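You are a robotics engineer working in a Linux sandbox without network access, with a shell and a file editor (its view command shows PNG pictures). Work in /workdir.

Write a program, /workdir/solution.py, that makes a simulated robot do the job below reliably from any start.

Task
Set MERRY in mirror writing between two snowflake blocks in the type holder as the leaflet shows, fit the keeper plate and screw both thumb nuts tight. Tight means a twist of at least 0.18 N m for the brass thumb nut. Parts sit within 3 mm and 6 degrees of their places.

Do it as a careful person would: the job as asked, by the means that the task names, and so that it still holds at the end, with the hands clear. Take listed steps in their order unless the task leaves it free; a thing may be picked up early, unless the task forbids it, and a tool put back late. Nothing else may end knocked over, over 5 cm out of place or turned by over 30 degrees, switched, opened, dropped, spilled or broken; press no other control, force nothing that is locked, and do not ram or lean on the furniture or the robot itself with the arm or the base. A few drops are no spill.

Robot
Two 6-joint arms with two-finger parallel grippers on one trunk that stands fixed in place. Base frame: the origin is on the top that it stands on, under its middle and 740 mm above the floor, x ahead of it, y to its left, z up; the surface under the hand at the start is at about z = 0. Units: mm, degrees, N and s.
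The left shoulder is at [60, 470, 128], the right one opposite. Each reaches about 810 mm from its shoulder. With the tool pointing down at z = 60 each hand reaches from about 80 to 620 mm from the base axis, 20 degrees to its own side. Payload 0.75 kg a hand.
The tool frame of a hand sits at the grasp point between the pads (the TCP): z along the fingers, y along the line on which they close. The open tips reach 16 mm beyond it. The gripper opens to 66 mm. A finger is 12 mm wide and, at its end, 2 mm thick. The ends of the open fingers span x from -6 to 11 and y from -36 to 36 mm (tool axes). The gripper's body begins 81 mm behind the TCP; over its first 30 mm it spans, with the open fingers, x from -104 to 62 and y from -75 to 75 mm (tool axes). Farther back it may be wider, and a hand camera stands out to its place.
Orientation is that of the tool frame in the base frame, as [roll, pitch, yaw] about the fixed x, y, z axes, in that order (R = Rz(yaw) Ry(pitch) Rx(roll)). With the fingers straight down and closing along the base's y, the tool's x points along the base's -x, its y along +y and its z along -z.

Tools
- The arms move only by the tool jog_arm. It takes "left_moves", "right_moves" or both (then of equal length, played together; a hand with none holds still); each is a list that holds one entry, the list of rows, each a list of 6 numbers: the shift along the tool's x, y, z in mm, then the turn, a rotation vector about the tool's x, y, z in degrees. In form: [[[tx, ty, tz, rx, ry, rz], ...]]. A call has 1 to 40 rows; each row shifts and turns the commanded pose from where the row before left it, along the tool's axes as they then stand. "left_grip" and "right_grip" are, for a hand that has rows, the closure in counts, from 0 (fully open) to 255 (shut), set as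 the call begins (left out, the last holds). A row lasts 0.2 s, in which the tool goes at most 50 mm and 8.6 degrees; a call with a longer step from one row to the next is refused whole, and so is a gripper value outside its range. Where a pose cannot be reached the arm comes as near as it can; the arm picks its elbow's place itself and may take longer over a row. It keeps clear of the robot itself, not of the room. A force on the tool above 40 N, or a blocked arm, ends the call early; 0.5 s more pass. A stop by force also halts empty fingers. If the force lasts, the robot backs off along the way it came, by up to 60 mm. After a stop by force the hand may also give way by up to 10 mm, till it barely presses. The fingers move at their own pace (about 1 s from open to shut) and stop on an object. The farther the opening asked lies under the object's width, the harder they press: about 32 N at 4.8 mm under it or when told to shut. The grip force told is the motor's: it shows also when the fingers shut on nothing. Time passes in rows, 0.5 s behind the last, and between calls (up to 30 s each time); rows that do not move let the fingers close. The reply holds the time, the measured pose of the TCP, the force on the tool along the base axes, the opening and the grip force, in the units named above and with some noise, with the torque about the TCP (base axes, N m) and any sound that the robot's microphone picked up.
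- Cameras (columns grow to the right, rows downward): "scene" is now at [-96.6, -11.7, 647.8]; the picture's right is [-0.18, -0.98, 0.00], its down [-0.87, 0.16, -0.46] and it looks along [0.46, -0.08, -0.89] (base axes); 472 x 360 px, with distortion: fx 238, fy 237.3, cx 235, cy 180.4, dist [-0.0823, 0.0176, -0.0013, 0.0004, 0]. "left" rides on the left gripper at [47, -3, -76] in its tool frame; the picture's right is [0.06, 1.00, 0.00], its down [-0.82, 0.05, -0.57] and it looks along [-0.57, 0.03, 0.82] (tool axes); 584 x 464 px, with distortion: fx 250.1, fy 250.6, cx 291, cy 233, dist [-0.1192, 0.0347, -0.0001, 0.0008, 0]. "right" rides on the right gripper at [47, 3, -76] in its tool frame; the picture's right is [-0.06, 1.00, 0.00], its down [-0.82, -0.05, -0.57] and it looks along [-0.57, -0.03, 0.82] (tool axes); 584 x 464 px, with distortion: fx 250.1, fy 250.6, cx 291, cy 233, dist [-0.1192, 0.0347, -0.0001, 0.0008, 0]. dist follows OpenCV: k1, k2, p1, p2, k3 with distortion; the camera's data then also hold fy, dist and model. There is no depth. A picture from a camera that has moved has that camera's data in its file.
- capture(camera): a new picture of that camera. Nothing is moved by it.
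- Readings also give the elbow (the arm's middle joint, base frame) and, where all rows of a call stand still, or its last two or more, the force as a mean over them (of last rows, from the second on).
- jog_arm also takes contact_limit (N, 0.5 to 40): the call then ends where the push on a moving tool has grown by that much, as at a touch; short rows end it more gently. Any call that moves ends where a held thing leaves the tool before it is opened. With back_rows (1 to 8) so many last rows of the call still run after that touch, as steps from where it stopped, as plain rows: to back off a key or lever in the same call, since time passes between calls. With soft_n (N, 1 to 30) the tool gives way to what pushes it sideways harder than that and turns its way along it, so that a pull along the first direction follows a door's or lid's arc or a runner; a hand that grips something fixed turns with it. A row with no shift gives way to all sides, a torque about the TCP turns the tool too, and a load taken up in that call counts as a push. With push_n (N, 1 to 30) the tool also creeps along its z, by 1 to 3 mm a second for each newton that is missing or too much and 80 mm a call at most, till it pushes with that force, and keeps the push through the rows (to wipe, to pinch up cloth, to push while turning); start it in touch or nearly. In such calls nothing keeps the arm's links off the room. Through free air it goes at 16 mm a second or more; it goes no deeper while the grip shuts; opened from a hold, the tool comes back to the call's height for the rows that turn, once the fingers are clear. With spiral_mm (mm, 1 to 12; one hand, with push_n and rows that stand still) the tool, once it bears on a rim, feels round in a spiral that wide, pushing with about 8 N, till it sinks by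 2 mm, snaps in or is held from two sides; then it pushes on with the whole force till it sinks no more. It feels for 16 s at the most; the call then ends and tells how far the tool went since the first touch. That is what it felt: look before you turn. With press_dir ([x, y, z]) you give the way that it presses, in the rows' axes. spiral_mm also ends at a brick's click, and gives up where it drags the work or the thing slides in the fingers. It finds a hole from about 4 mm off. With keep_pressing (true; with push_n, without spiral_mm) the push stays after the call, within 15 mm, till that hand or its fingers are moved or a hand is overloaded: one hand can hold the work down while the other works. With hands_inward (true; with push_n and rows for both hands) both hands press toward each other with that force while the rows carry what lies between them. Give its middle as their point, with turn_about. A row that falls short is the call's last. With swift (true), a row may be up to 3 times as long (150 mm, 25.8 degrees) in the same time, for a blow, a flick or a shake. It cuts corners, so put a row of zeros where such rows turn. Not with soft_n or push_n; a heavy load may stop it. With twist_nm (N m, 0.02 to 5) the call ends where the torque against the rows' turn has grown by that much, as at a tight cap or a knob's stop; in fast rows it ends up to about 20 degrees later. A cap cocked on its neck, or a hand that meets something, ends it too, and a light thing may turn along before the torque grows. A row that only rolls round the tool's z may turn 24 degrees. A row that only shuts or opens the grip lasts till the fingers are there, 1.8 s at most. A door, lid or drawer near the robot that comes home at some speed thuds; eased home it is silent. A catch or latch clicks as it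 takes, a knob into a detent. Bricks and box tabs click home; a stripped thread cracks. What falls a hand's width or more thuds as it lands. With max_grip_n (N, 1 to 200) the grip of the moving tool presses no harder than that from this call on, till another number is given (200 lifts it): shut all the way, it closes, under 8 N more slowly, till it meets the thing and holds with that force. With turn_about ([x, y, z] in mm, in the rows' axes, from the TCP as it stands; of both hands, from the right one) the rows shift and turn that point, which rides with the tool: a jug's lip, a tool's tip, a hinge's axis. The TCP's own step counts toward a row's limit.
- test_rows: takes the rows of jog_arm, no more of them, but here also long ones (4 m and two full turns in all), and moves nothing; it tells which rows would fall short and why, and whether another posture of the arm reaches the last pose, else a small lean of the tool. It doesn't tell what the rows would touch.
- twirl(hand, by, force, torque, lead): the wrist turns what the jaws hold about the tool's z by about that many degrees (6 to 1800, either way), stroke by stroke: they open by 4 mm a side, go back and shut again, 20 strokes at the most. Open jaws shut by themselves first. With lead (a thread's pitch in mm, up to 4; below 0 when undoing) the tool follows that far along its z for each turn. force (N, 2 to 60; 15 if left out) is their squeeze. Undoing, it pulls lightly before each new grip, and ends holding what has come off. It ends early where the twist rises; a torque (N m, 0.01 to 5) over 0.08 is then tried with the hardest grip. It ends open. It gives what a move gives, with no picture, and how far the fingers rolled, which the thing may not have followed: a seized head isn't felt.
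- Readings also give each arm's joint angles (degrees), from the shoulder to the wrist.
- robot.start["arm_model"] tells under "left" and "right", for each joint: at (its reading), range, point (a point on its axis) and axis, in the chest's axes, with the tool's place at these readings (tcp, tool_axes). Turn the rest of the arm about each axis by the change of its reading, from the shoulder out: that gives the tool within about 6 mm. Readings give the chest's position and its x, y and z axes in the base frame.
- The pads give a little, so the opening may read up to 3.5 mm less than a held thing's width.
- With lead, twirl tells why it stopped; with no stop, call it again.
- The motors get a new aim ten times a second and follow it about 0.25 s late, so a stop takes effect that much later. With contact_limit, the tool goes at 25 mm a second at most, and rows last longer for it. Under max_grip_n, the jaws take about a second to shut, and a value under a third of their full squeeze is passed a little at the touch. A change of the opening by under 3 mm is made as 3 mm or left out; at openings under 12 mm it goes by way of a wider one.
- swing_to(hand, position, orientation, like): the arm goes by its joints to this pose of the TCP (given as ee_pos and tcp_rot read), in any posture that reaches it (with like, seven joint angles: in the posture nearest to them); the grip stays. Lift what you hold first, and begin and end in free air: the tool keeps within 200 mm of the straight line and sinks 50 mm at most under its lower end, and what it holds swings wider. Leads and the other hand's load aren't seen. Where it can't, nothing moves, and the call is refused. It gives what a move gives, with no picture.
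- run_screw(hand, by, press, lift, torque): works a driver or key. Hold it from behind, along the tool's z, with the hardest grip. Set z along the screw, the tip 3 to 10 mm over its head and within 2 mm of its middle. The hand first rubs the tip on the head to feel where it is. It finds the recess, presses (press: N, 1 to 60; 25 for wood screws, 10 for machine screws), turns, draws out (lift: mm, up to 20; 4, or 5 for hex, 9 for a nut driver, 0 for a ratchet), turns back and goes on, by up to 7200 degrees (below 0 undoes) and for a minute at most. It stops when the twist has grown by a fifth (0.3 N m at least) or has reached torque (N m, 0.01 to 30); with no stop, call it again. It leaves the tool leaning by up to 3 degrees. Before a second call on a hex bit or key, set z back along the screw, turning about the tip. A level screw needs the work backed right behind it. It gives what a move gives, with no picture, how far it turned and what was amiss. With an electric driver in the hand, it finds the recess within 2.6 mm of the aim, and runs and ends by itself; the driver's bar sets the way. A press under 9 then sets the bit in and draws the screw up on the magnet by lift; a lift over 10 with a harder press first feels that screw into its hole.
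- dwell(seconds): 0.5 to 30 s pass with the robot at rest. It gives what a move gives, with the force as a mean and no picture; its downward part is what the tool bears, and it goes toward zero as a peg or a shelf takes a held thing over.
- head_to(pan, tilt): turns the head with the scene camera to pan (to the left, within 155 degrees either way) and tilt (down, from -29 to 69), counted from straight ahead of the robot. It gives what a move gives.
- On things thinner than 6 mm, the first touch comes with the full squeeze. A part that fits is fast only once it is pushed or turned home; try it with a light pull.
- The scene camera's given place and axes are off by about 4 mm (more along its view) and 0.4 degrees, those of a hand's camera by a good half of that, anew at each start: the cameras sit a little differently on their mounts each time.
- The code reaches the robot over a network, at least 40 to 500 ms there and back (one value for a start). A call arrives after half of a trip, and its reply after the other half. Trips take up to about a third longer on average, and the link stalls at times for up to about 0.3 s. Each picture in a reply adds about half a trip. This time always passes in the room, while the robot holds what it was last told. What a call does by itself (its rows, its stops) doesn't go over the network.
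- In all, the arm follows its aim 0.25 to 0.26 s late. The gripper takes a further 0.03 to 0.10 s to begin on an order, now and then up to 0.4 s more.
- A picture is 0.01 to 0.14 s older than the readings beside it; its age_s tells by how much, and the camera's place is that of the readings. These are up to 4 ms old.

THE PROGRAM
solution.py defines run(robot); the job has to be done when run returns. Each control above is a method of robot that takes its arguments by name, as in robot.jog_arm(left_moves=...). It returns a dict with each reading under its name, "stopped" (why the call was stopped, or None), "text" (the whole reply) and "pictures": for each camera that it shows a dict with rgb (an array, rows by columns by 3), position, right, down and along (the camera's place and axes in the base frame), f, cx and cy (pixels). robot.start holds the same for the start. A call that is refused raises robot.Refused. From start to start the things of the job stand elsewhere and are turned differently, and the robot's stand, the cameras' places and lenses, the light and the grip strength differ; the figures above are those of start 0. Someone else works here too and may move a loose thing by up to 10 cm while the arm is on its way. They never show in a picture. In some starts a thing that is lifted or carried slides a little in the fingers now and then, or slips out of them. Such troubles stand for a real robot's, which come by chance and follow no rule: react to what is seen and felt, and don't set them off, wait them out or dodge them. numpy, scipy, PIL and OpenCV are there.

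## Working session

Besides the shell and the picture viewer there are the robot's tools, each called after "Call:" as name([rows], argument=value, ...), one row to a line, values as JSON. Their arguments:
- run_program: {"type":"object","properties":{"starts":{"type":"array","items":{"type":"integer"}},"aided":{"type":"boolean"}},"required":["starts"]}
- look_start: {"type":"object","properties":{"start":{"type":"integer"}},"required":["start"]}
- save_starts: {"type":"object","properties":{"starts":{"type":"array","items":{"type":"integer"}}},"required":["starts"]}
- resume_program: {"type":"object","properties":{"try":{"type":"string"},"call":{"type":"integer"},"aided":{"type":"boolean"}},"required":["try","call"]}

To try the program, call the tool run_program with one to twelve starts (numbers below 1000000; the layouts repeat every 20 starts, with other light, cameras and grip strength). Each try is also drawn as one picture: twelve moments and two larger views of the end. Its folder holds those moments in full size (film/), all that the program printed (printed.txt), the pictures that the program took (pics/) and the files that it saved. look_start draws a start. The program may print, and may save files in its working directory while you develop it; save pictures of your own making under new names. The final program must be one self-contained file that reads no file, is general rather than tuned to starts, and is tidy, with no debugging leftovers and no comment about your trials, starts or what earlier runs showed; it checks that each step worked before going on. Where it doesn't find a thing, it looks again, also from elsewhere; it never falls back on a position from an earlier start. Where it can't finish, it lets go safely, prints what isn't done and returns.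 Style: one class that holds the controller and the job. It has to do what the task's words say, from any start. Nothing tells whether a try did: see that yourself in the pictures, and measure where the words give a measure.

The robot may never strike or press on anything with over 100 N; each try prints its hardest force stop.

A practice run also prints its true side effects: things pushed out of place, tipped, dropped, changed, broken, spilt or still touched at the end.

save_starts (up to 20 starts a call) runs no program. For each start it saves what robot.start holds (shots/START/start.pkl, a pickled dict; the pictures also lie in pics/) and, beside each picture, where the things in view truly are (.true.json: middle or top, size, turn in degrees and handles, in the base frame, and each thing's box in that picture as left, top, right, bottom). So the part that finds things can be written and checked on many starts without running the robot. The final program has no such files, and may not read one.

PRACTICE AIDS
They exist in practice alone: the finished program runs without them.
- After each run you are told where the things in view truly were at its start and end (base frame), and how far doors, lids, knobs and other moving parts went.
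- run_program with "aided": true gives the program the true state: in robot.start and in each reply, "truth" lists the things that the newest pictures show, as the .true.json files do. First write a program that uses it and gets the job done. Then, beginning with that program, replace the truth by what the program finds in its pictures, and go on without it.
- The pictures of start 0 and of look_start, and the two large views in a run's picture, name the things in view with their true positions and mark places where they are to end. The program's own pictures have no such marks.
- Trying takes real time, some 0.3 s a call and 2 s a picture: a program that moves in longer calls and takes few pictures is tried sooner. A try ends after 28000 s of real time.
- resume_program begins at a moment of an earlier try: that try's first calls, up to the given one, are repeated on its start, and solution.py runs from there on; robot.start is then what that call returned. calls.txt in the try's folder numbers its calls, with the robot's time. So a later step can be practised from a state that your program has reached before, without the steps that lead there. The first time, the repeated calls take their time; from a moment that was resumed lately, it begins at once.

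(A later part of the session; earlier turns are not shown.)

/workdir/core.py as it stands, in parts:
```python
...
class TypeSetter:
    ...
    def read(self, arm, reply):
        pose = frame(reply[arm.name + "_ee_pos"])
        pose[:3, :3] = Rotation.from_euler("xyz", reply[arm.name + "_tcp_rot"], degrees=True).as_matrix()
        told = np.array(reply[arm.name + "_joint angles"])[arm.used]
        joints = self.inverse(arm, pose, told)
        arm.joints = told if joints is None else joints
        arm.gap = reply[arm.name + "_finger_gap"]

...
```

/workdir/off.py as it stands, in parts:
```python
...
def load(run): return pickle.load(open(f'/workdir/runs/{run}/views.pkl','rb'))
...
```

View /workdir/tmp/a.png

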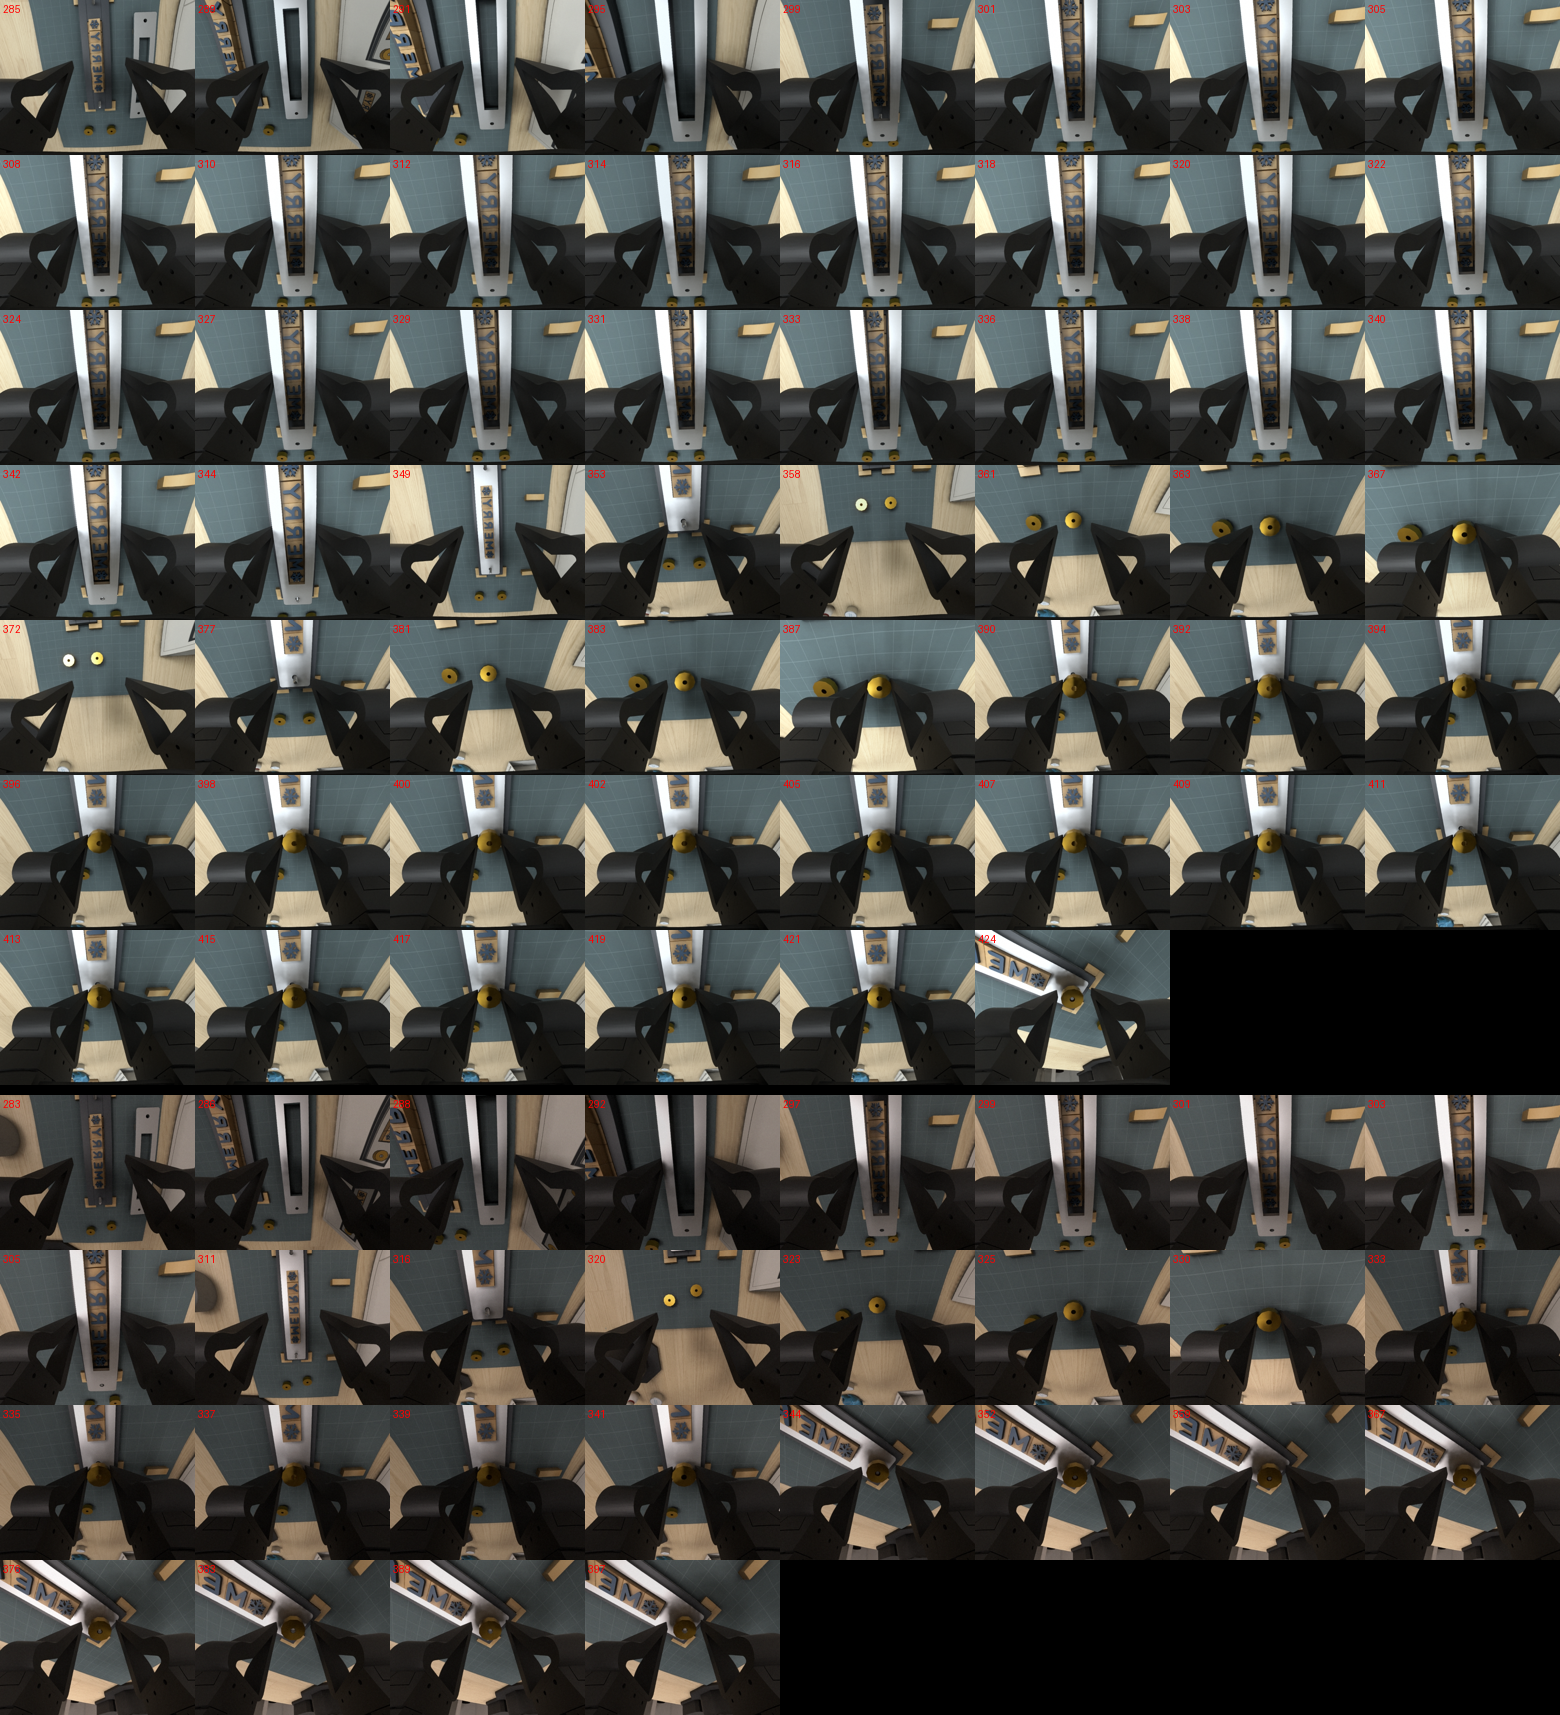

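Call:
run_program(starts=[64,65,66,67,68,69,70,71,72,73,74,75], aided=false)

```text
start 64: the program ran to its end; ended at 818 s after 525 calls; force stops 0; side effects: none; picture: runs/028_start64/film.png
truly, at the start (base frame, mm): snowflake type block middle [288.0, 148.0, 20.0], turned -90.0 degrees; letter m type block middle [164.0, 200.0, 20.0], turned -90.0 degrees; letter e type block middle [350.0, 200.0, 20.0], turned -90.0 degrees; letter r type block middle [164.0, 96.0, 20.0], turned -90.0 degrees; letter r type block middle [350.0, 148.0, 20.0], turned -90.0 degrees; letter y type block middle [226.0, 200.0, 20.0], turned -90.0 degrees; snowflake type block middle [173.0, 161.0, 20.0], turned 108.0 degrees; keeper plate middle [355.0, -100.0, 23.0], turned -90.0 degrees; brass thumb nut middle [280.0, -275.0, 16.0], turned -90.0 degrees; brass thumb nut middle [191.0, -295.0, 16.0], turned -122.0 degrees; letter n type block middle [288.0, 200.0, 20.0], turned -90.0 degrees; iron type holder middle [250.0, -60.0, 26.0], turned -90.0 degrees; leaflet middle [526.0, -132.0, 133.0], turned -89.0 degrees; type project board middle [250.0, -60.0, 10.0], turned -90.0 degrees; letter l type block middle [226.0, 148.0, 20.0], turned -90.0 degrees
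truly, at the end (base frame, mm): snowflake type block middle [249.0, -126.0, 25.0], turned -90.0 degrees; letter m type block middle [249.0, -104.0, 25.0], turned -90.0 degrees; letter e type block middle [249.0, -82.0, 25.0], turned -90.0 degrees; letter r type block middle [250.0, -61.0, 25.0], turned -90.0 degrees; letter r type block middle [250.0, -39.0, 25.0], turned -90.0 degrees; letter y type block middle [250.0, -17.0, 25.0], turned -90.0 degrees; snowflake type block middle [250.0, 5.0, 25.0], turned 90.0 degrees; keeper plate middle [250.0, -59.0, 22.0], turned -90.0 degrees; brass thumb nut middle [249.0, -172.0, 32.0], turned -177.0 degrees; brass thumb nut middle [250.0, 52.0, 32.0], turned -149.0 degrees; letter n type block middle [287.0, 200.0, 20.0], turned -90.0 degrees; tin middle [125.0, -655.0, 12.0], turned -90.0 degrees; letter l type block middle [225.0, 148.0, 20.0], turned -90.0 degrees; leaflet middle [526.0, -132.0, 133.0], turned -89.0 degrees; iron type holder middle [249.0, -60.0, 26.0], turned -90.0 degrees; type project board middle [249.0, -60.0, 10.0], turned -90.0 degrees
Done.

start 65: the program ran to its end; ended at 881 s after 500 calls; force stops 0; side effects: none; picture: runs/028_start65/film.png
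truly, at the start (base frame, mm): snowflake type block middle [288.0, 148.0, 20.0], turned -90.0 degrees; letter m type block middle [164.0, 200.0, 20.0], turned -90.0 degrees; letter e type block middle [350.0, 200.0, 20.0], turned -90.0 degrees; letter r type block middle [164.0, 96.0, 20.0], turned -90.0 degrees; letter r type block middle [350.0, 148.0, 20.0], turned -90.0 degrees; letter y type block middle [226.0, 200.0, 20.0], turned -90.0 degrees; snowflake type block middle [164.0, 148.0, 20.0], turned -90.0 degrees; keeper plate middle [355.0, -100.0, 23.0], turned -90.0 degrees; brass thumb nut middle [280.0, -275.0, 16.0], turned -90.0 degrees; brass thumb nut middle [210.0, -275.0, 16.0], turned -90.0 degrees; iron type holder middle [250.0, -60.0, 26.0], turned -90.0 degrees; type project board middle [250.0, -60.0, 10.0], turned -90.0 degrees; leaflet middle [524.0, 16.0, 133.0], turned -91.0 degrees; letter n type block middle [288.0, 200.0, 20.0], turned -90.0 degrees; letter l type block middle [226.0, 148.0, 20.0], turned -90.0 degrees
truly, at the end (base frame, mm): snowflake type block middle [249.0, -125.0, 25.0], turned -90.0 degrees; letter m type block middle [249.0, -103.0, 25.0], turned -90.0 degrees; letter e type block middle [249.0, -81.0, 25.0], turned -90.0 degrees; letter r type block middle [249.0, -59.0, 25.0], turned -90.0 degrees; letter r type block middle [249.0, -38.0, 25.0], turned -90.0 degrees; letter y type block middle [249.0, -16.0, 25.0], turned -90.0 degrees; snowflake type block middle [249.0, 7.0, 25.0], turned -90.0 degrees; keeper plate middle [250.0, -58.0, 22.0], turned -90.0 degrees; brass thumb nut middle [249.0, -171.0, 32.0], turned 178.0 degrees; brass thumb nut middle [249.0, 53.0, 32.0], turned -108.0 degrees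; letter n type block middle [287.0, 201.0, 20.0], turned -90.0 degrees; tin middle [125.0, -655.0, 12.0], turned -90.0 degrees; letter l type block middle [225.0, 149.0, 20.0], turned -90.0 degrees; snowman middle [30.0, -650.0, 31.0], turned -90.0 degrees; iron type holder middle [249.0, -58.0, 26.0], turned -90.0 degrees; type project board middle [249.0, -59.0, 10.0], turned -90.0 degrees
Done.

start 66: the program ran to its end; ended at 840 s after 505 calls; force stops 0; side effects: none; picture: runs/028_start66/film.png
truly, at the start (base frame, mm): snowflake type block middle [288.0, 148.0, 20.0], turned -90.0 degrees; letter m type block middle [164.0, 200.0, 20.0], turned -90.0 degrees; letter e type block middle [350.0, 200.0, 20.0], turned -90.0 degrees; letter r type block middle [164.0, 96.0, 20.0], turned -90.0 degrees; letter r type block middle [350.0, 148.0, 20.0], turned -90.0 degrees; letter y type block middle [226.0, 200.0, 20.0], turned -90.0 degrees; snowflake type block middle [177.0, 156.0, 20.0], turned 115.0 degrees; keeper plate middle [355.0, -100.0, 23.0], turned -90.0 degrees; brass thumb nut middle [280.0, -275.0, 16.0], turned -90.0 degrees; brass thumb nut middle [210.0, -275.0, 16.0], turned -90.0 degrees; letter n type block middle [288.0, 200.0, 20.0], turned -90.0 degrees; leaflet middle [525.0, -76.0, 133.0], turned -88.0 degrees; iron type holder middle [250.0, -60.0, 26.0], turned -90.0 degrees; type project board middle [250.0, -60.0, 10.0], turned -90.0 degrees; letter l type block middle [226.0, 148.0, 20.0], turned -90.0 degrees
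truly, at the end (base frame, mm): snowflake type block middle [249.0, -126.0, 25.0], turned -90.0 degrees; letter m type block middle [249.0, -104.0, 25.0], turned -90.0 degrees; letter e type block middle [249.0, -82.0, 25.0], turned -90.0 degrees; letter r type block middle [249.0, -60.0, 25.0], turned -90.0 degrees; letter r type block middle [249.0, -39.0, 25.0], turned -90.0 degrees; letter y type block middle [249.0, -17.0, 25.0], turned -90.0 degrees; snowflake type block middle [249.0, 6.0, 25.0], turned 90.0 degrees; keeper plate middle [250.0, -59.0, 22.0], turned -90.0 degrees; brass thumb nut middle [248.0, -171.0, 32.0], turned -176.0 degrees; brass thumb nut middle [249.0, 53.0, 32.0], turned -110.0 degrees; letter n type block middle [287.0, 200.0, 20.0], turned -90.0 degrees; tin middle [125.0, -655.0, 12.0], turned -90.0 degrees; letter l type block middle [225.0, 148.0, 20.0], turned -90.0 degrees; snowman middle [30.0, -650.0, 31.0], turned -90.0 degrees; iron type holder middle [249.0, -59.0, 26.0], turned -90.0 degrees; type project board middle [249.0, -60.0, 10.0], turned -90.0 degrees
Done.

start 67: the program ran to its end; ended at 824 s after 533 calls; force stops 0; side effects: none; picture: runs/028_start67/film.png
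truly, at the start (base frame, mm): snowflake type block middle [288.0, 148.0, 20.0], turned -90.0 degrees; letter m type block middle [164.0, 200.0, 20.0], turned -90.0 degrees; letter e type block middle [350.0, 200.0, 20.0], turned -90.0 degrees; letter r type block middle [164.0, 96.0, 20.0], turned -90.0 degrees; letter r type block middle [350.0, 148.0, 20.0], turned -90.0 degrees; letter y type block middle [226.0, 200.0, 20.0], turned -90.0 degrees; snowflake type block middle [164.0, 148.0, 20.0], turned -90.0 degrees; keeper plate middle [355.0, -100.0, 23.0], turned -90.0 degrees; brass thumb nut middle [280.0, -275.0, 16.0], turned -90.0 degrees; brass thumb nut middle [210.0, -275.0, 16.0], turned -90.0 degrees; leaflet middle [525.0, -75.0, 133.0], turned -87.0 degrees; iron type holder middle [250.0, -60.0, 26.0], turned -90.0 degrees; type project board middle [250.0, -60.0, 10.0], turned -90.0 degrees; letter n type block middle [288.0, 200.0, 20.0], turned -90.0 degrees; letter l type block middle [226.0, 148.0, 20.0], turned -90.0 degrees
truly, at the end (base frame, mm): snowflake type block middle [249.0, -126.0, 25.0], turned -90.0 degrees; letter m type block middle [249.0, -104.0, 25.0], turned -90.0 degrees; letter e type block middle [249.0, -82.0, 25.0], turned -90.0 degrees; letter r type block middle [249.0, -60.0, 25.0], turned -90.0 degrees; letter r type block middle [249.0, -38.0, 25.0], turned -90.0 degrees; letter y type block middle [249.0, -17.0, 25.0], turned -90.0 degrees; snowflake type block middle [249.0, 5.0, 25.0], turned -90.0 degrees; keeper plate middle [249.0, -60.0, 22.0], turned -90.0 degrees; brass thumb nut middle [249.0, -171.0, 32.0], turned -167.0 degrees; brass thumb nut middle [249.0, 53.0, 32.0], turned -119.0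 degrees; letter n type block middle [287.0, 200.0, 20.0], turned -90.0 degrees; tin middle [125.0, -655.0, 12.0], turned -90.0 degrees; letter l type block middle [225.0, 148.0, 20.0], turned -90.0 degrees; snowman middle [30.0, -650.0, 31.0], turned -90.0 degrees; iron type holder middle [249.0, -59.0, 26.0], turned -90.0 degrees; type project board middle [249.0, -60.0, 10.0], turned -90.0 degrees
Done.

start 68: the program ran to its end; ended at 764 s after 504 calls; force stops 0; side effects: none; picture: runs/028_start68/film.png
truly, at the start (base frame, mm): snowflake type block middle [288.0, 148.0, 20.0], turned -90.0 degrees; letter m type block middle [164.0, 200.0, 20.0], turned -90.0 degrees; letter e type block middle [350.0, 200.0, 20.0], turned -90.0 degrees; letter r type block middle [164.0, 96.0, 20.0], turned -90.0 degrees; letter r type block middle [350.0, 148.0, 20.0], turned -90.0 degrees; letter y type block middle [226.0, 200.0, 20.0], turned -90.0 degrees; snowflake type block middle [182.0, 151.0, 20.0], turned -175.0 degrees; keeper plate middle [355.0, -100.0, 23.0], turned -90.0 degrees; brass thumb nut middle [280.0, -275.0, 16.0], turned -90.0 degrees; brass thumb nut middle [210.0, -275.0, 16.0], turned -90.0 degrees; leaflet middle [528.0, -123.0, 133.0], turned -93.0 degrees; iron type holder middle [250.0, -60.0, 26.0], turned -90.0 degrees; type project board middle [250.0, -60.0, 10.0], turned -90.0 degrees; letter n type block middle [288.0, 200.0, 20.0], turned -90.0 degrees; letter l type block middle [226.0, 148.0, 20.0], turned -90.0 degrees
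truly, at the end (base frame, mm): snowflake type block middle [249.0, -127.0, 25.0], turned -90.0 degrees; letter m type block middle [249.0, -105.0, 25.0], turned -90.0 degrees; letter e type block middle [249.0, -83.0, 25.0], turned -90.0 degrees; letter r type block middle [250.0, -61.0, 25.0], turned -90.0 degrees; letter r type block middle [250.0, -40.0, 25.0], turned -90.0 degrees; letter y type block middle [250.0, -18.0, 25.0], turned -90.0 degrees; snowflake type block middle [250.0, 6.0, 25.0], turned -90.0 degrees; keeper plate middle [250.0, -60.0, 22.0], turned -90.0 degrees; brass thumb nut middle [249.0, -172.0, 32.0], turned -174.0 degrees; brass thumb nut middle [249.0, 52.0, 32.0], turned -120.0 degrees; letter n type block middle [288.0, 200.0, 20.0], turned -90.0 degrees; tin middle [125.0, -655.0, 12.0], turned -90.0 degrees; letter l type block middle [226.0, 148.0, 20.0], turned -90.0 degrees; snowman middle [30.0, -650.0, 31.0], turned -90.0 degrees; leaflet middle [528.0, -123.0, 133.0], turned -93.0 degrees; iron type holder middle [249.0, -60.0, 26.0], turned -90.0 degrees
Done.

start 69: the program ran to its end; ended at 940 s after 508 calls; force stops 0; side effects: none; picture: runs/028_start69/film.png
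truly, at the start (base frame, mm): snowflake type block middle [288.0, 148.0, 20.0], turned -90.0 degrees; letter m type block middle [151.0, 189.0, 20.0], turned -62.0 degrees; letter e type block middle [350.0, 200.0, 20.0], turned -90.0 degrees; letter r type block middle [164.0, 96.0, 20.0], turned -90.0 degrees; letter r type block middle [336.0, 157.0, 20.0], turned -67.0 degrees; letter y type block middle [226.0, 200.0, 20.0], turned -90.0 degrees; snowflake type block middle [164.0, 148.0, 20.0], turned -90.0 degrees; keeper plate middle [355.0, -100.0, 23.0], turned -90.0 degrees; brass thumb nut middle [261.0, -255.0, 16.0], turned -100.0 degrees; brass thumb nut middle [210.0, -275.0, 16.0], turned -90.0 degrees; leaflet middle [512.0, -114.0, 133.0], turned -91.0 degrees; iron type holder middle [250.0, -60.0, 26.0], turned -90.0 degrees; type project board middle [250.0, -60.0, 10.0], turned -90.0 degrees; letter n type block middle [288.0, 200.0, 20.0], turned -90.0 degrees; letter l type block middle [226.0, 148.0, 20.0], turned -90.0 degrees
truly, at the end (base frame, mm): snowflake type block middle [249.0, -125.0, 25.0], turned -90.0 degrees; letter m type block middle [250.0, -103.0, 25.0], turned -90.0 degrees; letter e type block middle [250.0, -81.0, 25.0], turned -90.0 degrees; letter r type block middle [250.0, -60.0, 25.0], turned -90.0 degrees; letter r type block middle [250.0, -38.0, 25.0], turned -90.0 degrees; letter y type block middle [250.0, -16.0, 25.0], turned -90.0 degrees; snowflake type block middle [250.0, 7.0, 25.0], turned -90.0 degrees; keeper plate middle [250.0, -58.0, 22.0], turned -90.0 degrees; brass thumb nut middle [249.0, -171.0, 32.0], turned 157.0 degrees; brass thumb nut middle [250.0, 53.0, 32.0], turned -116.0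 degrees; letter n type block middle [287.0, 201.0, 20.0], turned -90.0 degrees; tin middle [125.0, -655.0, 12.0], turned -90.0 degrees; letter l type block middle [226.0, 149.0, 20.0], turned -90.0 degrees; snowman middle [30.0, -650.0, 31.0], turned -90.0 degrees; leaflet middle [512.0, -114.0, 133.0], turned -91.0 degrees; iron type holder middle [249.0, -59.0, 26.0], turned -90.0 degrees
Done.

start 70: the program ran to its end; ended at 838 s after 549 calls; force stops 0; side effects: none; picture: runs/028_start70/film.png
truly, at the start (base frame, mm): snowflake type block middle [288.0, 148.0, 20.0], turned -90.0 degrees; letter m type block middle [164.0, 200.0, 20.0], turned -90.0 degrees; letter e type block middle [342.0, 212.0, 20.0], turned 127.0 degrees; letter r type block middle [164.0, 96.0, 20.0], turned -90.0 degrees; letter r type block middle [350.0, 148.0, 20.0], turned -90.0 degrees; letter y type block middle [226.0, 200.0, 20.0], turned -90.0 degrees; snowflake type block middle [164.0, 148.0, 20.0], turned -90.0 degrees; keeper plate middle [355.0, -100.0, 23.0], turned -90.0 degrees; brass thumb nut middle [280.0, -275.0, 16.0], turned -90.0 degrees; brass thumb nut middle [210.0, -275.0, 16.0], turned -90.0 degrees; leaflet middle [526.0, -99.0, 133.0], turned -86.0 degrees; iron type holder middle [250.0, -60.0, 26.0], turned -90.0 degrees; type project board middle [250.0, -60.0, 10.0], turned -90.0 degrees; letter n type block middle [288.0, 200.0, 20.0], turned -90.0 degrees; letter l type block middle [226.0, 148.0, 20.0], turned -90.0 degrees
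truly, at the end (base frame, mm): snowflake type block middle [249.0, -126.0, 25.0], turned -90.0 degrees; letter m type block middle [249.0, -104.0, 25.0], turned -90.0 degrees; letter e type block middle [249.0, -82.0, 25.0], turned -90.0 degrees; letter r type block middle [249.0, -61.0, 25.0], turned -90.0 degrees; letter r type block middle [249.0, -39.0, 25.0], turned -90.0 degrees; letter y type block middle [249.0, -17.0, 25.0], turned -90.0 degrees; snowflake type block middle [249.0, 6.0, 25.0], turned -90.0 degrees; keeper plate middle [250.0, -59.0, 22.0], turned -90.0 degrees; brass thumb nut middle [249.0, -172.0, 32.0], turned -170.0 degrees; brass thumb nut middle [249.0, 52.0, 32.0], turned -122.0 degrees; letter n type block middle [288.0, 200.0, 20.0], turned -90.0 degrees; tin middle [125.0, -655.0, 12.0], turned -90.0 degrees; letter l type block middle [226.0, 148.0, 20.0], turned -90.0 degrees; snowman middle [30.0, -650.0, 31.0], turned -90.0 degrees; leaflet middle [526.0, -99.0, 133.0], turned -86.0 degrees; iron type holder middle [249.0, -60.0, 26.0], turned -90.0 degrees
Trouble: the thumb nut is no longer where it was seen
Done.

start 71: the program ran to its end; ended at 809 s after 530 calls; force stops 0; side effects: none; picture: runs/028_start71/film.png
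truly, at the start (base frame, mm): snowflake type block middle [338.0, 148.0, 20.0], turned -90.0 degrees; letter m type block middle [214.0, 200.0, 20.0], turned -90.0 degrees; letter e type block middle [410.0, 212.0, 20.0], turned 147.0 degrees; letter r type block middle [214.0, 96.0, 20.0], turned -90.0 degrees; letter r type block middle [400.0, 148.0, 20.0], turned -90.0 degrees; letter y type block middle [276.0, 200.0, 20.0], turned -90.0 degrees; snowflake type block middle [214.0, 148.0, 20.0], turned -90.0 degrees; keeper plate middle [405.0, -100.0, 23.0], turned -90.0 degrees; brass thumb nut middle [330.0, -275.0, 16.0], turned -90.0 degrees; brass thumb nut middle [260.0, -275.0, 16.0], turned -90.0 degrees; iron type holder middle [300.0, -60.0, 26.0], turned -90.0 degrees; type project board middle [300.0, -60.0, 10.0], turned -90.0 degrees; leaflet middle [563.0, -3.0, 133.0], turned -88.0 degrees; letter n type block middle [338.0, 200.0, 20.0], turned -90.0 degrees; letter l type block middle [276.0, 148.0, 20.0], turned -90.0 degrees
truly, at the end (base frame, mm): snowflake type block middle [299.0, -126.0, 25.0], turned -90.0 degrees; letter m type block middle [299.0, -105.0, 25.0], turned -90.0 degrees; letter e type block middle [300.0, -83.0, 25.0], turned -90.0 degrees; letter r type block middle [300.0, -61.0, 25.0], turned -90.0 degrees; letter r type block middle [300.0, -39.0, 25.0], turned -90.0 degrees; letter y type block middle [300.0, -17.0, 25.0], turned -90.0 degrees; snowflake type block middle [300.0, 6.0, 25.0], turned -90.0 degrees; keeper plate middle [300.0, -60.0, 22.0], turned -91.0 degrees; brass thumb nut middle [299.0, -172.0, 32.0], turned -167.0 degrees; brass thumb nut middle [300.0, 52.0, 32.0], turned -126.0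 degrees; tin middle [175.0, -655.0, 12.0], turned -90.0 degrees; letter n type block middle [338.0, 200.0, 20.0], turned -90.0 degrees; snowman middle [80.0, -650.0, 31.0], turned -90.0 degrees; letter l type block middle [276.0, 148.0, 20.0], turned -90.0 degrees; cube middle [-15.0, -655.0, 18.0], turned -78.0 degrees; iron type holder middle [299.0, -60.0, 26.0], turned -90.0 degrees
Done.

start 72: the program ran to its end; ended at 1011 s after 597 calls; force stops 0; side effects: none; picture: runs/028_start72/film.png
truly, at the start (base frame, mm): snowflake type block middle [277.0, 151.0, 20.0], turned 24.0 degrees; letter m type block middle [162.0, 184.0, 20.0], turned -94.0 degrees; letter e type block middle [350.0, 200.0, 20.0], turned -90.0 degrees; letter r type block middle [164.0, 96.0, 20.0], turned -90.0 degrees; letter r type block middle [350.0, 148.0, 20.0], turned -90.0 degrees; letter y type block middle [226.0, 200.0, 20.0], turned -90.0 degrees; snowflake type block middle [164.0, 148.0, 20.0], turned -90.0 degrees; keeper plate middle [355.0, -100.0, 23.0], turned -90.0 degrees; brass thumb nut middle [280.0, -275.0, 16.0], turned -90.0 degrees; brass thumb nut middle [210.0, -275.0, 16.0], turned -90.0 degrees; iron type holder middle [250.0, -60.0, 26.0], turned -90.0 degrees; type project board middle [250.0, -60.0, 10.0], turned -90.0 degrees; letter n type block middle [288.0, 200.0, 20.0], turned -90.0 degrees; letter l type block middle [226.0, 148.0, 20.0], turned -90.0 degrees; leaflet middle [530.0, -43.0, 133.0], turned -90.0 degrees
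truly, at the end (base frame, mm): snowflake type block middle [249.0, -124.0, 25.0], turned 90.0 degrees; letter m type block middle [249.0, -103.0, 25.0], turned -90.0 degrees; letter e type block middle [249.0, -81.0, 25.0], turned -90.0 degrees; letter r type block middle [249.0, -59.0, 25.0], turned -90.0 degrees; letter r type block middle [249.0, -37.0, 25.0], turned -90.0 degrees; letter y type block middle [249.0, -15.0, 25.0], turned -90.0 degrees; snowflake type block middle [249.0, 7.0, 25.0], turned -90.0 degrees; keeper plate middle [249.0, -58.0, 22.0], turned -90.0 degrees; brass thumb nut middle [248.0, -170.0, 32.0], turned -174.0 degrees; brass thumb nut middle [248.0, 54.0, 32.0], turned -135.0 degrees; letter n type block middle [286.0, 202.0, 20.0], turned -90.0 degrees; tin middle [125.0, -655.0, 12.0], turned -90.0 degrees; letter l type block middle [224.0, 149.0, 20.0], turned -90.0 degrees; snowman middle [30.0, -650.0, 31.0], turned -90.0 degrees; iron type holder middle [248.0, -58.0, 26.0], turned -90.0 degrees; type project board middle [249.0, -59.0, 10.0], turned -90.0 degrees
Trouble: the fingers have missed the keeper plate
Trouble: the thumb nut is no longer where it was seen
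Done.

start 73: the program ran to its end; ended at 968 s after 528 calls; force stops 0; side effects: none; picture: runs/028_start73/film.png
truly, at the start (base frame, mm): snowflake type block middle [288.0, 148.0, 20.0], turned -90.0 degrees; letter m type block middle [164.0, 200.0, 20.0], turned -90.0 degrees; letter e type block middle [337.0, 209.0, 20.0], turned -30.0 degrees; letter r type block middle [164.0, 96.0, 20.0], turned -90.0 degrees; letter r type block middle [350.0, 148.0, 20.0], turned -90.0 degrees; letter y type block middle [226.0, 200.0, 20.0], turned -90.0 degrees; snowflake type block middle [164.0, 148.0, 20.0], turned -90.0 degrees; keeper plate middle [355.0, -100.0, 23.0], turned -90.0 degrees; brass thumb nut middle [280.0, -275.0, 16.0], turned -90.0 degrees; brass thumb nut middle [210.0, -275.0, 16.0], turned -90.0 degrees; letter n type block middle [288.0, 200.0, 20.0], turned -90.0 degrees; leaflet middle [523.0, -135.0, 133.0], turned -93.0 degrees; iron type holder middle [250.0, -60.0, 26.0], turned -90.0 degrees; type project board middle [250.0, -60.0, 10.0], turned -90.0 degrees; letter l type block middle [226.0, 148.0, 20.0], turned -90.0 degrees
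truly, at the end (base frame, mm): snowflake type block middle [249.0, -126.0, 25.0], turned -90.0 degrees; letter m type block middle [249.0, -104.0, 25.0], turned -90.0 degrees; letter e type block middle [249.0, -82.0, 25.0], turned -90.0 degrees; letter r type block middle [249.0, -60.0, 25.0], turned -90.0 degrees; letter r type block middle [249.0, -39.0, 25.0], turned -90.0 degrees; letter y type block middle [249.0, -17.0, 25.0], turned -90.0 degrees; snowflake type block middle [249.0, 6.0, 25.0], turned -90.0 degrees; keeper plate middle [249.0, -59.0, 22.0], turned -90.0 degrees; brass thumb nut middle [249.0, -172.0, 32.0], turned -174.0 degrees; brass thumb nut middle [249.0, 52.0, 32.0], turned -110.0 degrees; letter n type block middle [287.0, 200.0, 20.0], turned -90.0 degrees; tin middle [125.0, -655.0, 12.0], turned -90.0 degrees; letter l type block middle [225.0, 148.0, 20.0], turned -90.0 degrees; snowman middle [30.0, -650.0, 31.0], turned -90.0 degrees; leaflet middle [523.0, -135.0, 133.0], turned -93.0 degrees; iron type holder middle [249.0, -60.0, 26.0], turned -90.0 degrees
Trouble: the E is no longer where it was seen
Done.

start 74: the program ran to its end; ended at 909 s after 548 calls; force stops 0; side effects: none; picture: runs/028_start74/film.png
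truly, at the start (base frame, mm): snowflake type block middle [370.0, 180.0, 20.0], turned 168.0 degrees; letter m type block middle [264.0, 250.0, 20.0], turned -90.0 degrees; letter e type block middle [450.0, 250.0, 20.0], turned -90.0 degrees; letter r type block middle [264.0, 146.0, 20.0], turned -90.0 degrees; letter r type block middle [430.0, 178.0, 20.0], turned -91.0 degrees; letter y type block middle [326.0, 250.0, 20.0], turned -90.0 degrees; snowflake type block middle [264.0, 198.0, 20.0], turned -90.0 degrees; keeper plate middle [455.0, -50.0, 23.0], turned -90.0 degrees; brass thumb nut middle [380.0, -225.0, 16.0], turned -90.0 degrees; brass thumb nut middle [310.0, -225.0, 16.0], turned -90.0 degrees; tin middle [225.0, -605.0, 12.0], turned -90.0 degrees; letter n type block middle [388.0, 250.0, 20.0], turned -90.0 degrees; letter l type block middle [326.0, 198.0, 20.0], turned -90.0 degrees; snowman middle [130.0, -600.0, 31.0], turned -90.0 degrees; iron type holder middle [350.0, -10.0, 26.0], turned -90.0 degrees; type project board middle [350.0, -10.0, 10.0], turned -90.0 degrees
truly, at the end (base frame, mm): snowflake type block middle [349.0, -77.0, 25.0], turned 90.0 degrees; letter m type block middle [350.0, -55.0, 25.0], turned -90.0 degrees; letter e type block middle [350.0, -34.0, 25.0], turned -90.0 degrees; letter r type block middle [350.0, -12.0, 25.0], turned -90.0 degrees; letter r type block middle [350.0, 10.0, 25.0], turned -90.0 degrees; letter y type block middle [350.0, 32.0, 25.0], turned -90.0 degrees; snowflake type block middle [350.0, 55.0, 25.0], turned -90.0 degrees; keeper plate middle [350.0, -11.0, 22.0], turned -90.0 degrees; brass thumb nut middle [349.0, -123.0, 32.0], turned 176.0 degrees; brass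 thumb nut middle [350.0, 101.0, 32.0], turned -109.0 degrees; tin middle [225.0, -605.0, 12.0], turned -90.0 degrees; letter n type block middle [388.0, 249.0, 20.0], turned -90.0 degrees; snowman middle [130.0, -600.0, 31.0], turned -90.0 degrees; letter l type block middle [326.0, 197.0, 20.0], turned -90.0 degrees; cube middle [35.0, -605.0, 18.0], turned -78.0 degrees
Done.

start 75: the program ran to its end; ended at 940 s after 516 calls; force stops 0; side effects: none; picture: runs/028_start75/film.png
truly, at the start (base frame, mm): snowflake type block middle [288.0, 148.0, 20.0], turned -90.0 degrees; letter m type block middle [164.0, 200.0, 20.0], turned -90.0 degrees; letter e type block middle [350.0, 200.0, 20.0], turned -90.0 degrees; letter r type block middle [164.0, 96.0, 20.0], turned -90.0 degrees; letter r type block middle [335.0, 132.0, 20.0], turned -135.0 degrees; letter y type block middle [218.0, 195.0, 20.0], turned 158.0 degrees; snowflake type block middle [164.0, 148.0, 20.0], turned -90.0 degrees; keeper plate middle [355.0, -100.0, 23.0], turned -90.0 degrees; brass thumb nut middle [271.0, -256.0, 16.0], turned -165.0 degrees; brass thumb nut middle [210.0, -275.0, 16.0], turned -90.0 degrees; leaflet middle [530.0, -85.0, 133.0], turned -90.0 degrees; iron type holder middle [250.0, -60.0, 26.0], turned -90.0 degrees; type project board middle [250.0, -60.0, 10.0], turned -90.0 degrees; letter n type block middle [288.0, 200.0, 20.0], turned -90.0 degrees; letter l type block middle [226.0, 148.0, 20.0], turned -90.0 degrees
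truly, at the end (base frame, mm): snowflake type block middle [249.0, -126.0, 25.0], turned -90.0 degrees; letter m type block middle [249.0, -104.0, 25.0], turned -90.0 degrees; letter e type block middle [249.0, -83.0, 25.0], turned -90.0 degrees; letter r type block middle [249.0, -61.0, 25.0], turned -90.0 degrees; letter r type block middle [249.0, -39.0, 25.0], turned -90.0 degrees; letter y type block middle [249.0, -17.0, 25.0], turned -90.0 degrees; snowflake type block middle [249.0, 6.0, 25.0], turned -90.0 degrees; keeper plate middle [249.0, -61.0, 22.0], turned -90.0 degrees; brass thumb nut middle [248.0, -172.0, 32.0], turned 118.0 degrees; brass thumb nut middle [249.0, 52.0, 32.0], turned -104.0 degrees; letter n type block middle [287.0, 200.0, 20.0], turned -90.0 degrees; tin middle [125.0, -655.0, 12.0], turned -90.0 degrees; letter l type block middle [225.0, 148.0, 20.0], turned -90.0 degrees; iron type holder middle [249.0, -60.0, 26.0], turned -90.0 degrees; type project board middle [249.0, -60.0, 10.0], turned -90.0 degrees; leaflet middle [530.0, -85.0, 133.0], turned -90.0 degrees
Done.
```

```bash
cd /workdir && python3 - <<'EOF'
import glob,re
for f in sorted(glob.glob('runs/026_start*/out.txt')):
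    idle=[];tw=[];res=[]
    for l in open(f):
        w=l.split()
        if 'stroke' in w:
            i=w.index('stroke')
            if w[i+1]=='False': idle.append(float(w[i+2]))
            else: tw=[float(w[i+2])]
        elif 'twist' in w: tw.append(float(w[w.index('twist')+1]))
        elif tw and 'nut' in w:
            res.append(f"idle {min(idle):.2f}..{max(idle):.2f} last {tw[-3:]} n={len(tw)}"); idle=[];tw=[]
    print(f[14:16],' | '.join(res))
EOF
python3 - <<'EOF'
from PIL import Image, ImageDraw
import glob,os
fs=[f for f in sorted(glob.glob('/workdir/runs/028_start72/pics/*_right.png')) if 280<=int(os.path.basename(f)[:3])<=400]
print([os.path.basename(f)[:3] for f in fs])
EOF
```

```text
40 idle -0.02..0.07 last [0.2, 0.25, 0.36] n=8 | idle 0.01..0.13 last [0.33, 0.33, 0.46] n=24
41 idle -0.01..0.10 last [0.36, 0.36, 0.39] n=9 | idle 0.01..0.10 last [0.29, 0.3, 0.37] n=19
42 idle -0.01..0.18 last [0.2, 0.34, 0.36] n=4 | idle -0.01..0.16 last [0.24, 0.24, 0.36] n=23
['281', '283', '287', '292', '294', '296', '298', '300', '302', '304', '312', '315', '317', '321', '326', '330', '334', '337', '339', '344', '347', '349', '351', '353', '355', '357', '359', '361', '363', '365', '368', '370', '372', '374', '376', '378', '381', '391', '399']Traceback (most recent call last):
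  File "<stdin>", line 12, in <module>
ValueError: min() iterable argument is empty
```

```bash
cd /workdir && python3 - <<'EOF'
import glob,re
for f in sorted(glob.glob('runs/026_start*/out.txt')):
    s=''
    for l in open(f):
        w=l.split()
        if 'stroke' in w:
            i=w.index('stroke')
            s+=(f" i{w[i+2]}" if w[i+1]=='False' else f" STOP{w[i+2]}@{float(w[i+4]):.0f}").replace('0.','.')
        elif 'twist' in w: s+=' '+w[w.index('twist')+1].replace('0.','.')
        elif 'grip' in w and 'nut' in w and s: s+='\n  '
    print(f[14:16],re.sub(r'(\n  )+','\n  ',s))
EOF
```

```text
40  i.02 i-.02 i.07 i.01 i.02 i.07 i.04 i.04 STOP-.22@-100 .10 .16 .17 .23 .20 .25 .36
   i.01 i.13 i.03 i.13 i.09 i.09 i.06 STOP-.12@-87 .06 .08 .17 .07 .10 .22 .11 .28 .20 .15 .20 .27 .29 .30 .28 .31 .29 .31 .35 .35 .33 .33 .46
41  i.10 i.00 i.04 i.08 i.06 i.06 i-.01 i.07 STOP-.26@-80 .21 .26 .28 .35 .29 .36 .36 .39
   i.02 i.10 i.03 i.01 i.07 i.01 i.08 STOP-.13@-88 .07 .18 .26 .19 .17 .17 .20 .23 .24 .20 .22 .24 .28 .28 .19 .29 .30 .37
42  i-.01 i.11 i.10 i.03 i.00 i.18 i.03 i.03 STOP-.31@-60 .20 .34 .36
   i.15 i.16 i-.01 i.08 i.02 i-.01 i.03 STOP-.15@-56 .21 .17 .10 .15 .14 .19 .18 .17 .17 .22 .20 .19 .23 .18 .23 .24 .27 .26 .23 .24 .24 .36
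43  i.09 i.04 i-.01 i.03 i.03 i.02 i.03 i-.02 STOP-.25@-72 .24 .36
   i.06 i.06 i.09 i.03 i.12 i.11 i.10 STOP-.11@-49 .11 .08 .12 .14 .17 .11 .17 .18 .24 .08 .16 .20 .17 .16 .13 .25 .19 .16 .18 .15 .25 .30 .13 .16 .10 -.02 -.07 .05 .12 .20 .23 .18 .32 .31 .31 .29 .21 .37 .39 .32 STOP-.31@149 .15 .36 .38 .47
44  i.12 i.02 i.03 i-.02 i.11 i.04 i.03 i.03 STOP-.33@-65 .22 .31 .42
   i.10 i.11 i.00 i.02 i.03 i.00 i.10 STOP-.11@-69 .13 .15 .12 .16 .19 .16 .16 .20 .10 .18 .16 .18 .18 .17 .27 .22 .27 .23 .27 .27 .26 .29 .30 .35
45  i.02 i.20 i.08 i.13 i.13 i.10 i.11 i.05 STOP-.14@-84 .06 .21 .26 .15 .20 .46
   i.03 i.08 i.17 i.04 i.05 i.04 i.06 STOP-.17@-87 .12 .15 .21 .16 .12 .19 .19 .22 .23 .24 .20 .16 .13 .00 -.09 .10 .16 .24 .24 .23 .23 .25 .33 .27 .26 .26 .32 STOP-.34@148 .15 .16 .44
46  i.07 i.09 i.06 i.01 i.12 i.04 i.01 i.11 STOP-.22@-70 .24 .27 .32 .36 .34 .31 .36 .34 .29 .34 .29 .49
   i.02 i.04 i.02 i.13 i.08 i.03 i.08 STOP-.21@-78 .08 .20 .20 .30 .29 .28 .25 .28 .28 .27 .36
47  i.00 i.04 i.11 i.07 i.09 i.10 i.02 i.13 STOP-.13@-92 .12 .15 .15 .15 .17 .26 .22 .31 .26 .40
   i.02 i.05 i.04 i.12 i.11 i.09 i.10 STOP-.11@-41 .12 .10 .15 .12 .13 .12 .11 .15 .17 .19 .21 .14 .25 .20 .15 .29 .21 .21 .20 .23 .25 .35 .28 .24 .37 .27 .43
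48  i-.01 i.06 i.10 i.00 i.06 i.10 i.06 i.00 STOP-.35@-59 .29 .35 .39
   i.03 i.04 i.12 i.03 i.07 i.07 i.07 STOP-.17@-80 .15 .20 .13 .22 .15 .21 .12 .21 .16 .24 .16 .27 .22 .24 .32 .23 .31 .31 .30 .39
49  i.15 i.15 i.03 i-.05 i-.01 i.03 i.03 i.13 STOP-.27@-97 .20 .24 .25 .27 .28 .35
   i.03 i.09 i.03 i.10 i.04 i.03 i.05 STOP-.13@-92 .17 .15 .13 .22 .16 .18 .17 .16 .16 .20 .20 .19 .22 .23 .23 .28 .27 .33 .29 .31 .30 .31 .34 .38
50  i.15 i.06 i.04 i.07 i.08 i.01 i.00 i.09 STOP-.28@-65 .23 .23 .43
   i.09 i.05 i.09 i.14 i.07 i.09 i.09 STOP-.10@-48 .10 .14 .13 .19 .14 .21 .18 .17 .15 .22 .15 .20 .18 .23 .30 .19 .30 .26 .30 .31 .29 .33 .35 .35 .38 .34 .39 .40 .44
51  i.04 i.01 i.15 i.07 i.04 i.06 i.15 i.11 STOP-.28@-70 .28 .33 .38
   i.10 i.08 i.09 i.07 i.06 i.05 i.08 STOP-.19@-38 .10 .09 .07 .12 .14 .07 .15 .07 .12 .20 .14 .22 .15 .20 .20 .19 .20 .22 .20 .24 .21 .31 .27 .33 .26 .32 .27 .27 .39 .30 .40
```

```bash
cd /workdir && grep -E "stroke|twist|  nut " runs/026_start42/out.txt | tail -42 | cut -c1-120; python3 - <<'EOF'
import pickle
for st in (42,43,45):
    v=pickle.load(open(f'/workdir/runs/026_start{st}/views.pkl','rb'))
    print(st)
    out=[]
    for i,x in enumerate(v[-36:]):
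        t=x['truth']
        if i==0 and st==42: print([q for q in t if 'nut' in str(q)][:1])
        ns=[q for q in t if 'nut' in q.get('name','')]
        out.append((x['call'],x['arm'][0],[(round(q['middle'][1]),round(q['middle'][2],1),q.get('turn', q.get('turned'))) for q in ns if abs(q['middle'][2]-35)<12]))
    for o in out[-12:]: print(o)
EOF
```

```text
[390 v99]   nut True 0.78 [  -0.6 -112.6   24.4] tool [  -1.5 -111.    44.1]
[396 v100]   nut True 0.18 [ -0.5 112.2  24.9] tool [ -1.8 113.3  65.4]
[406 v102]   nut True 0.18 [  1.2 113.2  33.7] tool [  0.3 111.5  66.2]
[454 v117]   nut True 0.87 [ -0.6 112.3  29.4] tool [  0.1 111.1  54.2]
[459 v117]   stroke False 0.15 25.00 -109.39
[462 v118]   nut True 0.81 [ -0.6 112.1  29.3] tool [ -1.8 114.3  41.4]
[467 v118]   stroke False 0.16 25.00 -109.84
[470 v119]   nut True 0.74 [ -0.7 112.3  28.1] tool [ -1.8 112.6  43.3]
[474 v119]   stroke False -0.01 25.00 -110.14
[477 v120]   nut True 0.80 [ -0.6 112.1  27.3] tool [ -0.2 110.9  47.1]
[479 v120]   stroke False 0.08 25.00 -109.95
[482 v121]   nut True 0.84 [ -0.6 112.1  26.6] tool [  0.  110.1  46. ]
[486 v121]   stroke False 0.02 25.00 -110.00
[489 v122]   nut True 0.88 [ -0.6 112.   26.1] tool [ -0.3 111.2  47. ]
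[491 v122]   stroke False -0.01 25.00 -110.14
[494 v123]   nut True 0.84 [ -0.6 112.1  25.2] tool [ -0.4 110.4  47.1]
[498 v123]   stroke False 0.03 25.00 -109.97
[501 v124]   nut True 0.82 [ -0.1 112.4  24.2] tool [  0.4 110.   49.2]
[506 v124]   stroke True -0.15 25.00 -55.78
[507 v124]     twist 0.21 0.35 -57.42
[508 v124]     twist 0.17 0.35 -60.43
[509 v124]     twist 0.10 0.35 -63.40
[510 v124]     twist 0.15 0.35 -66.38
[511 v124]     twist 0.14 0.35 -69.26
[512 v124]     twist 0.19 0.35 -72.13
[513 v124]     twist 0.18 0.35 -75.08
[514 v124]     twist 0.17 0.35 -78.14
[515 v124]     twist 0.17 0.35 -80.98
[516 v124]     twist 0.22 0.35 -84.33
[517 v124]     twist 0.20 0.35 -87.06
[518 v124]     twist 0.19 0.35 -89.80
[519 v124]     twist 0.23 0.35 -93.12
[520 v124]     twist 0.18 0.35 -95.83
[521 v124]     twist 0.23 0.35 -98.85
[522 v124]     twist 0.24 0.35 -102.07
[523 v124]     twist 0.27 0.35 -104.97
[524 v124]     twist 0.26 0.35 -108.15
[525 v124]     twist 0.23 0.35 -110.64
[526 v124]     twist 0.24 0.35 -113.62
[527 v124]     twist 0.24 0.35 -116.70
[528 v124]     twist 0.36 0.35 -119.58
[530 v125]   nut True 0.77 [  0.5 111.9  24.6] tool [  1.1 111.4  48.4]
42
[{'name': 'brass thumb nut', 'centre': [249.0, -172.0, 38.0], 'size': [28.0, 28.0, 15.0], 'yaw': -90.0, 'tilt': 0, 'foot_top_z': [31.0, 46.0]}]Traceback (most recent call last):
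  File "<stdin>", line 10, in <module>
KeyError: 'middle'
```

```bash
cd /workdir && python3 - <<'EOF'
import pickle,re
for st in range(40,52):
    v=pickle.load(open(f'/workdir/runs/026_start{st}/views.pkl','rb'))
    lines=open(f'/workdir/runs/026_start{st}/out.txt').read().splitlines()
    # strokes that stopped
    res=[]
    for i,l in enumerate(lines):
        m=re.match(r'\[(\d+) v(\d+)\]\s+stroke True (\S+) (\S+) (\S+)',l)
        if not m: continue
        k=int(m[2]); stop=float(m[5]); last=stop; tw=[]
        for l2 in lines[i+1:]:
            w=l2.split()
            if 'twist' not in w: break
            last=float(w[-1]); tw.append(float(w[-3]))
        arm=v[k]['arm']; y=52 if arm=='left' else -172
        def nut(j):
            ns=[q for q in v[j]['truth'] if 'nut' in q['name']]
            q=max(ns,key=lambda q:q['centre'][1]*(1 if arm=='left' else -1))
            return q['yaw']
        prev=[(nut(j)-nut(j+1))%360 for j in range(k-2,k)]
        res.append(f"{arm[0]} prev {prev} wrist to stop {160-stop:.0f} to end {160-last:.0f} nut {(nut(k)-nut(k+1))%360:.0f} tw {sum(tw[-4:])/len(tw[-4:]):.2f} gap {m[4]}")
    print(st,*res,sep='\n   ')
EOF
```

```text
40
   r prev [0.0, 0.0] wrist to stop 260 to end 241 nut 0 tw 0.26 gap 25.50
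   l prev [271.0, 270.0] wrist to stop 247 to end 314 nut 309 tw 0.37 gap 25.20
41
   r prev [0.0, 0.0] wrist to stop 240 to end 219 nut 0 tw 0.35 gap 25.30
   l prev [270.0, 269.0] wrist to stop 248 to end 300 nut 300 tw 0.29 gap 25.10
42
   r prev [0.0, 0.0] wrist to stop 220 to end 214 nut 0 tw 0.30 gap 25.00
   l prev [271.0, 270.0] wrist to stop 216 to end 280 nut 278 tw 0.27 gap 25.00
43
   r prev [0.0, 0.0] wrist to stop 232 to end 229 nut 0 tw 0.30 gap 25.10
   l prev [270.0, 270.0] wrist to stop 209 to end 327 nut 298 tw 0.32 gap 27.00
   l prev [270.0, 298.0] wrist to stop 11 to end 20 nut 7 tw 0.34 gap 25.10
44
   r prev [0.0, 0.0] wrist to stop 225 to end 219 nut 0 tw 0.32 gap 24.90
   l prev [270.0, 270.0] wrist to stop 229 to end 298 nut 297 tw 0.30 gap 24.90
45
   r prev [0.0, 0.0] wrist to stop 244 to end 228 nut 0 tw 0.27 gap 25.10
   l prev [271.0, 270.0] wrist to stop 247 to end 326 nut 299 tw 0.28 gap 27.00
   l prev [270.0, 299.0] wrist to stop 12 to end 18 nut 6 tw 0.25 gap 25.10
46
   r prev [0.0, 0.0] wrist to stop 230 to end 197 nut 0 tw 0.35 gap 25.40
   l prev [270.0, 270.0] wrist to stop 238 to end 268 nut 267 tw 0.30 gap 25.20
47
   r prev [0.0, 0.0] wrist to stop 252 to end 225 nut 0 tw 0.30 gap 25.10
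   l prev [273.0, 269.0] wrist to stop 201 to end 280 nut 278 tw 0.33 gap 25.10
48
   r prev [0.0, 0.0] wrist to stop 219 to end 213 nut 0 tw 0.34 gap 24.80
   l prev [270.0, 270.0] wrist to stop 240 to end 298 nut 296 tw 0.33 gap 25.20
49
   r prev [0.0, 0.0] wrist to stop 257 to end 242 nut 0 tw 0.29 gap 24.90
   l prev [270.0, 270.0] wrist to stop 252 to end 322 nut 320 tw 0.33 gap 24.90
50
   r prev [0.0, 0.0] wrist to stop 225 to end 219 nut 0 tw 0.30 gap 25.00
   l prev [272.0, 277.0] wrist to stop 208 to end 292 nut 295 tw 0.39 gap 25.00
51
   r prev [0.0, 0.0] wrist to stop 230 to end 224 nut 0 tw 0.33 gap 25.10
   l prev [270.0, 270.0] wrist to stop 198 to end 288 nut 286 tw 0.34 gap 25.10
```

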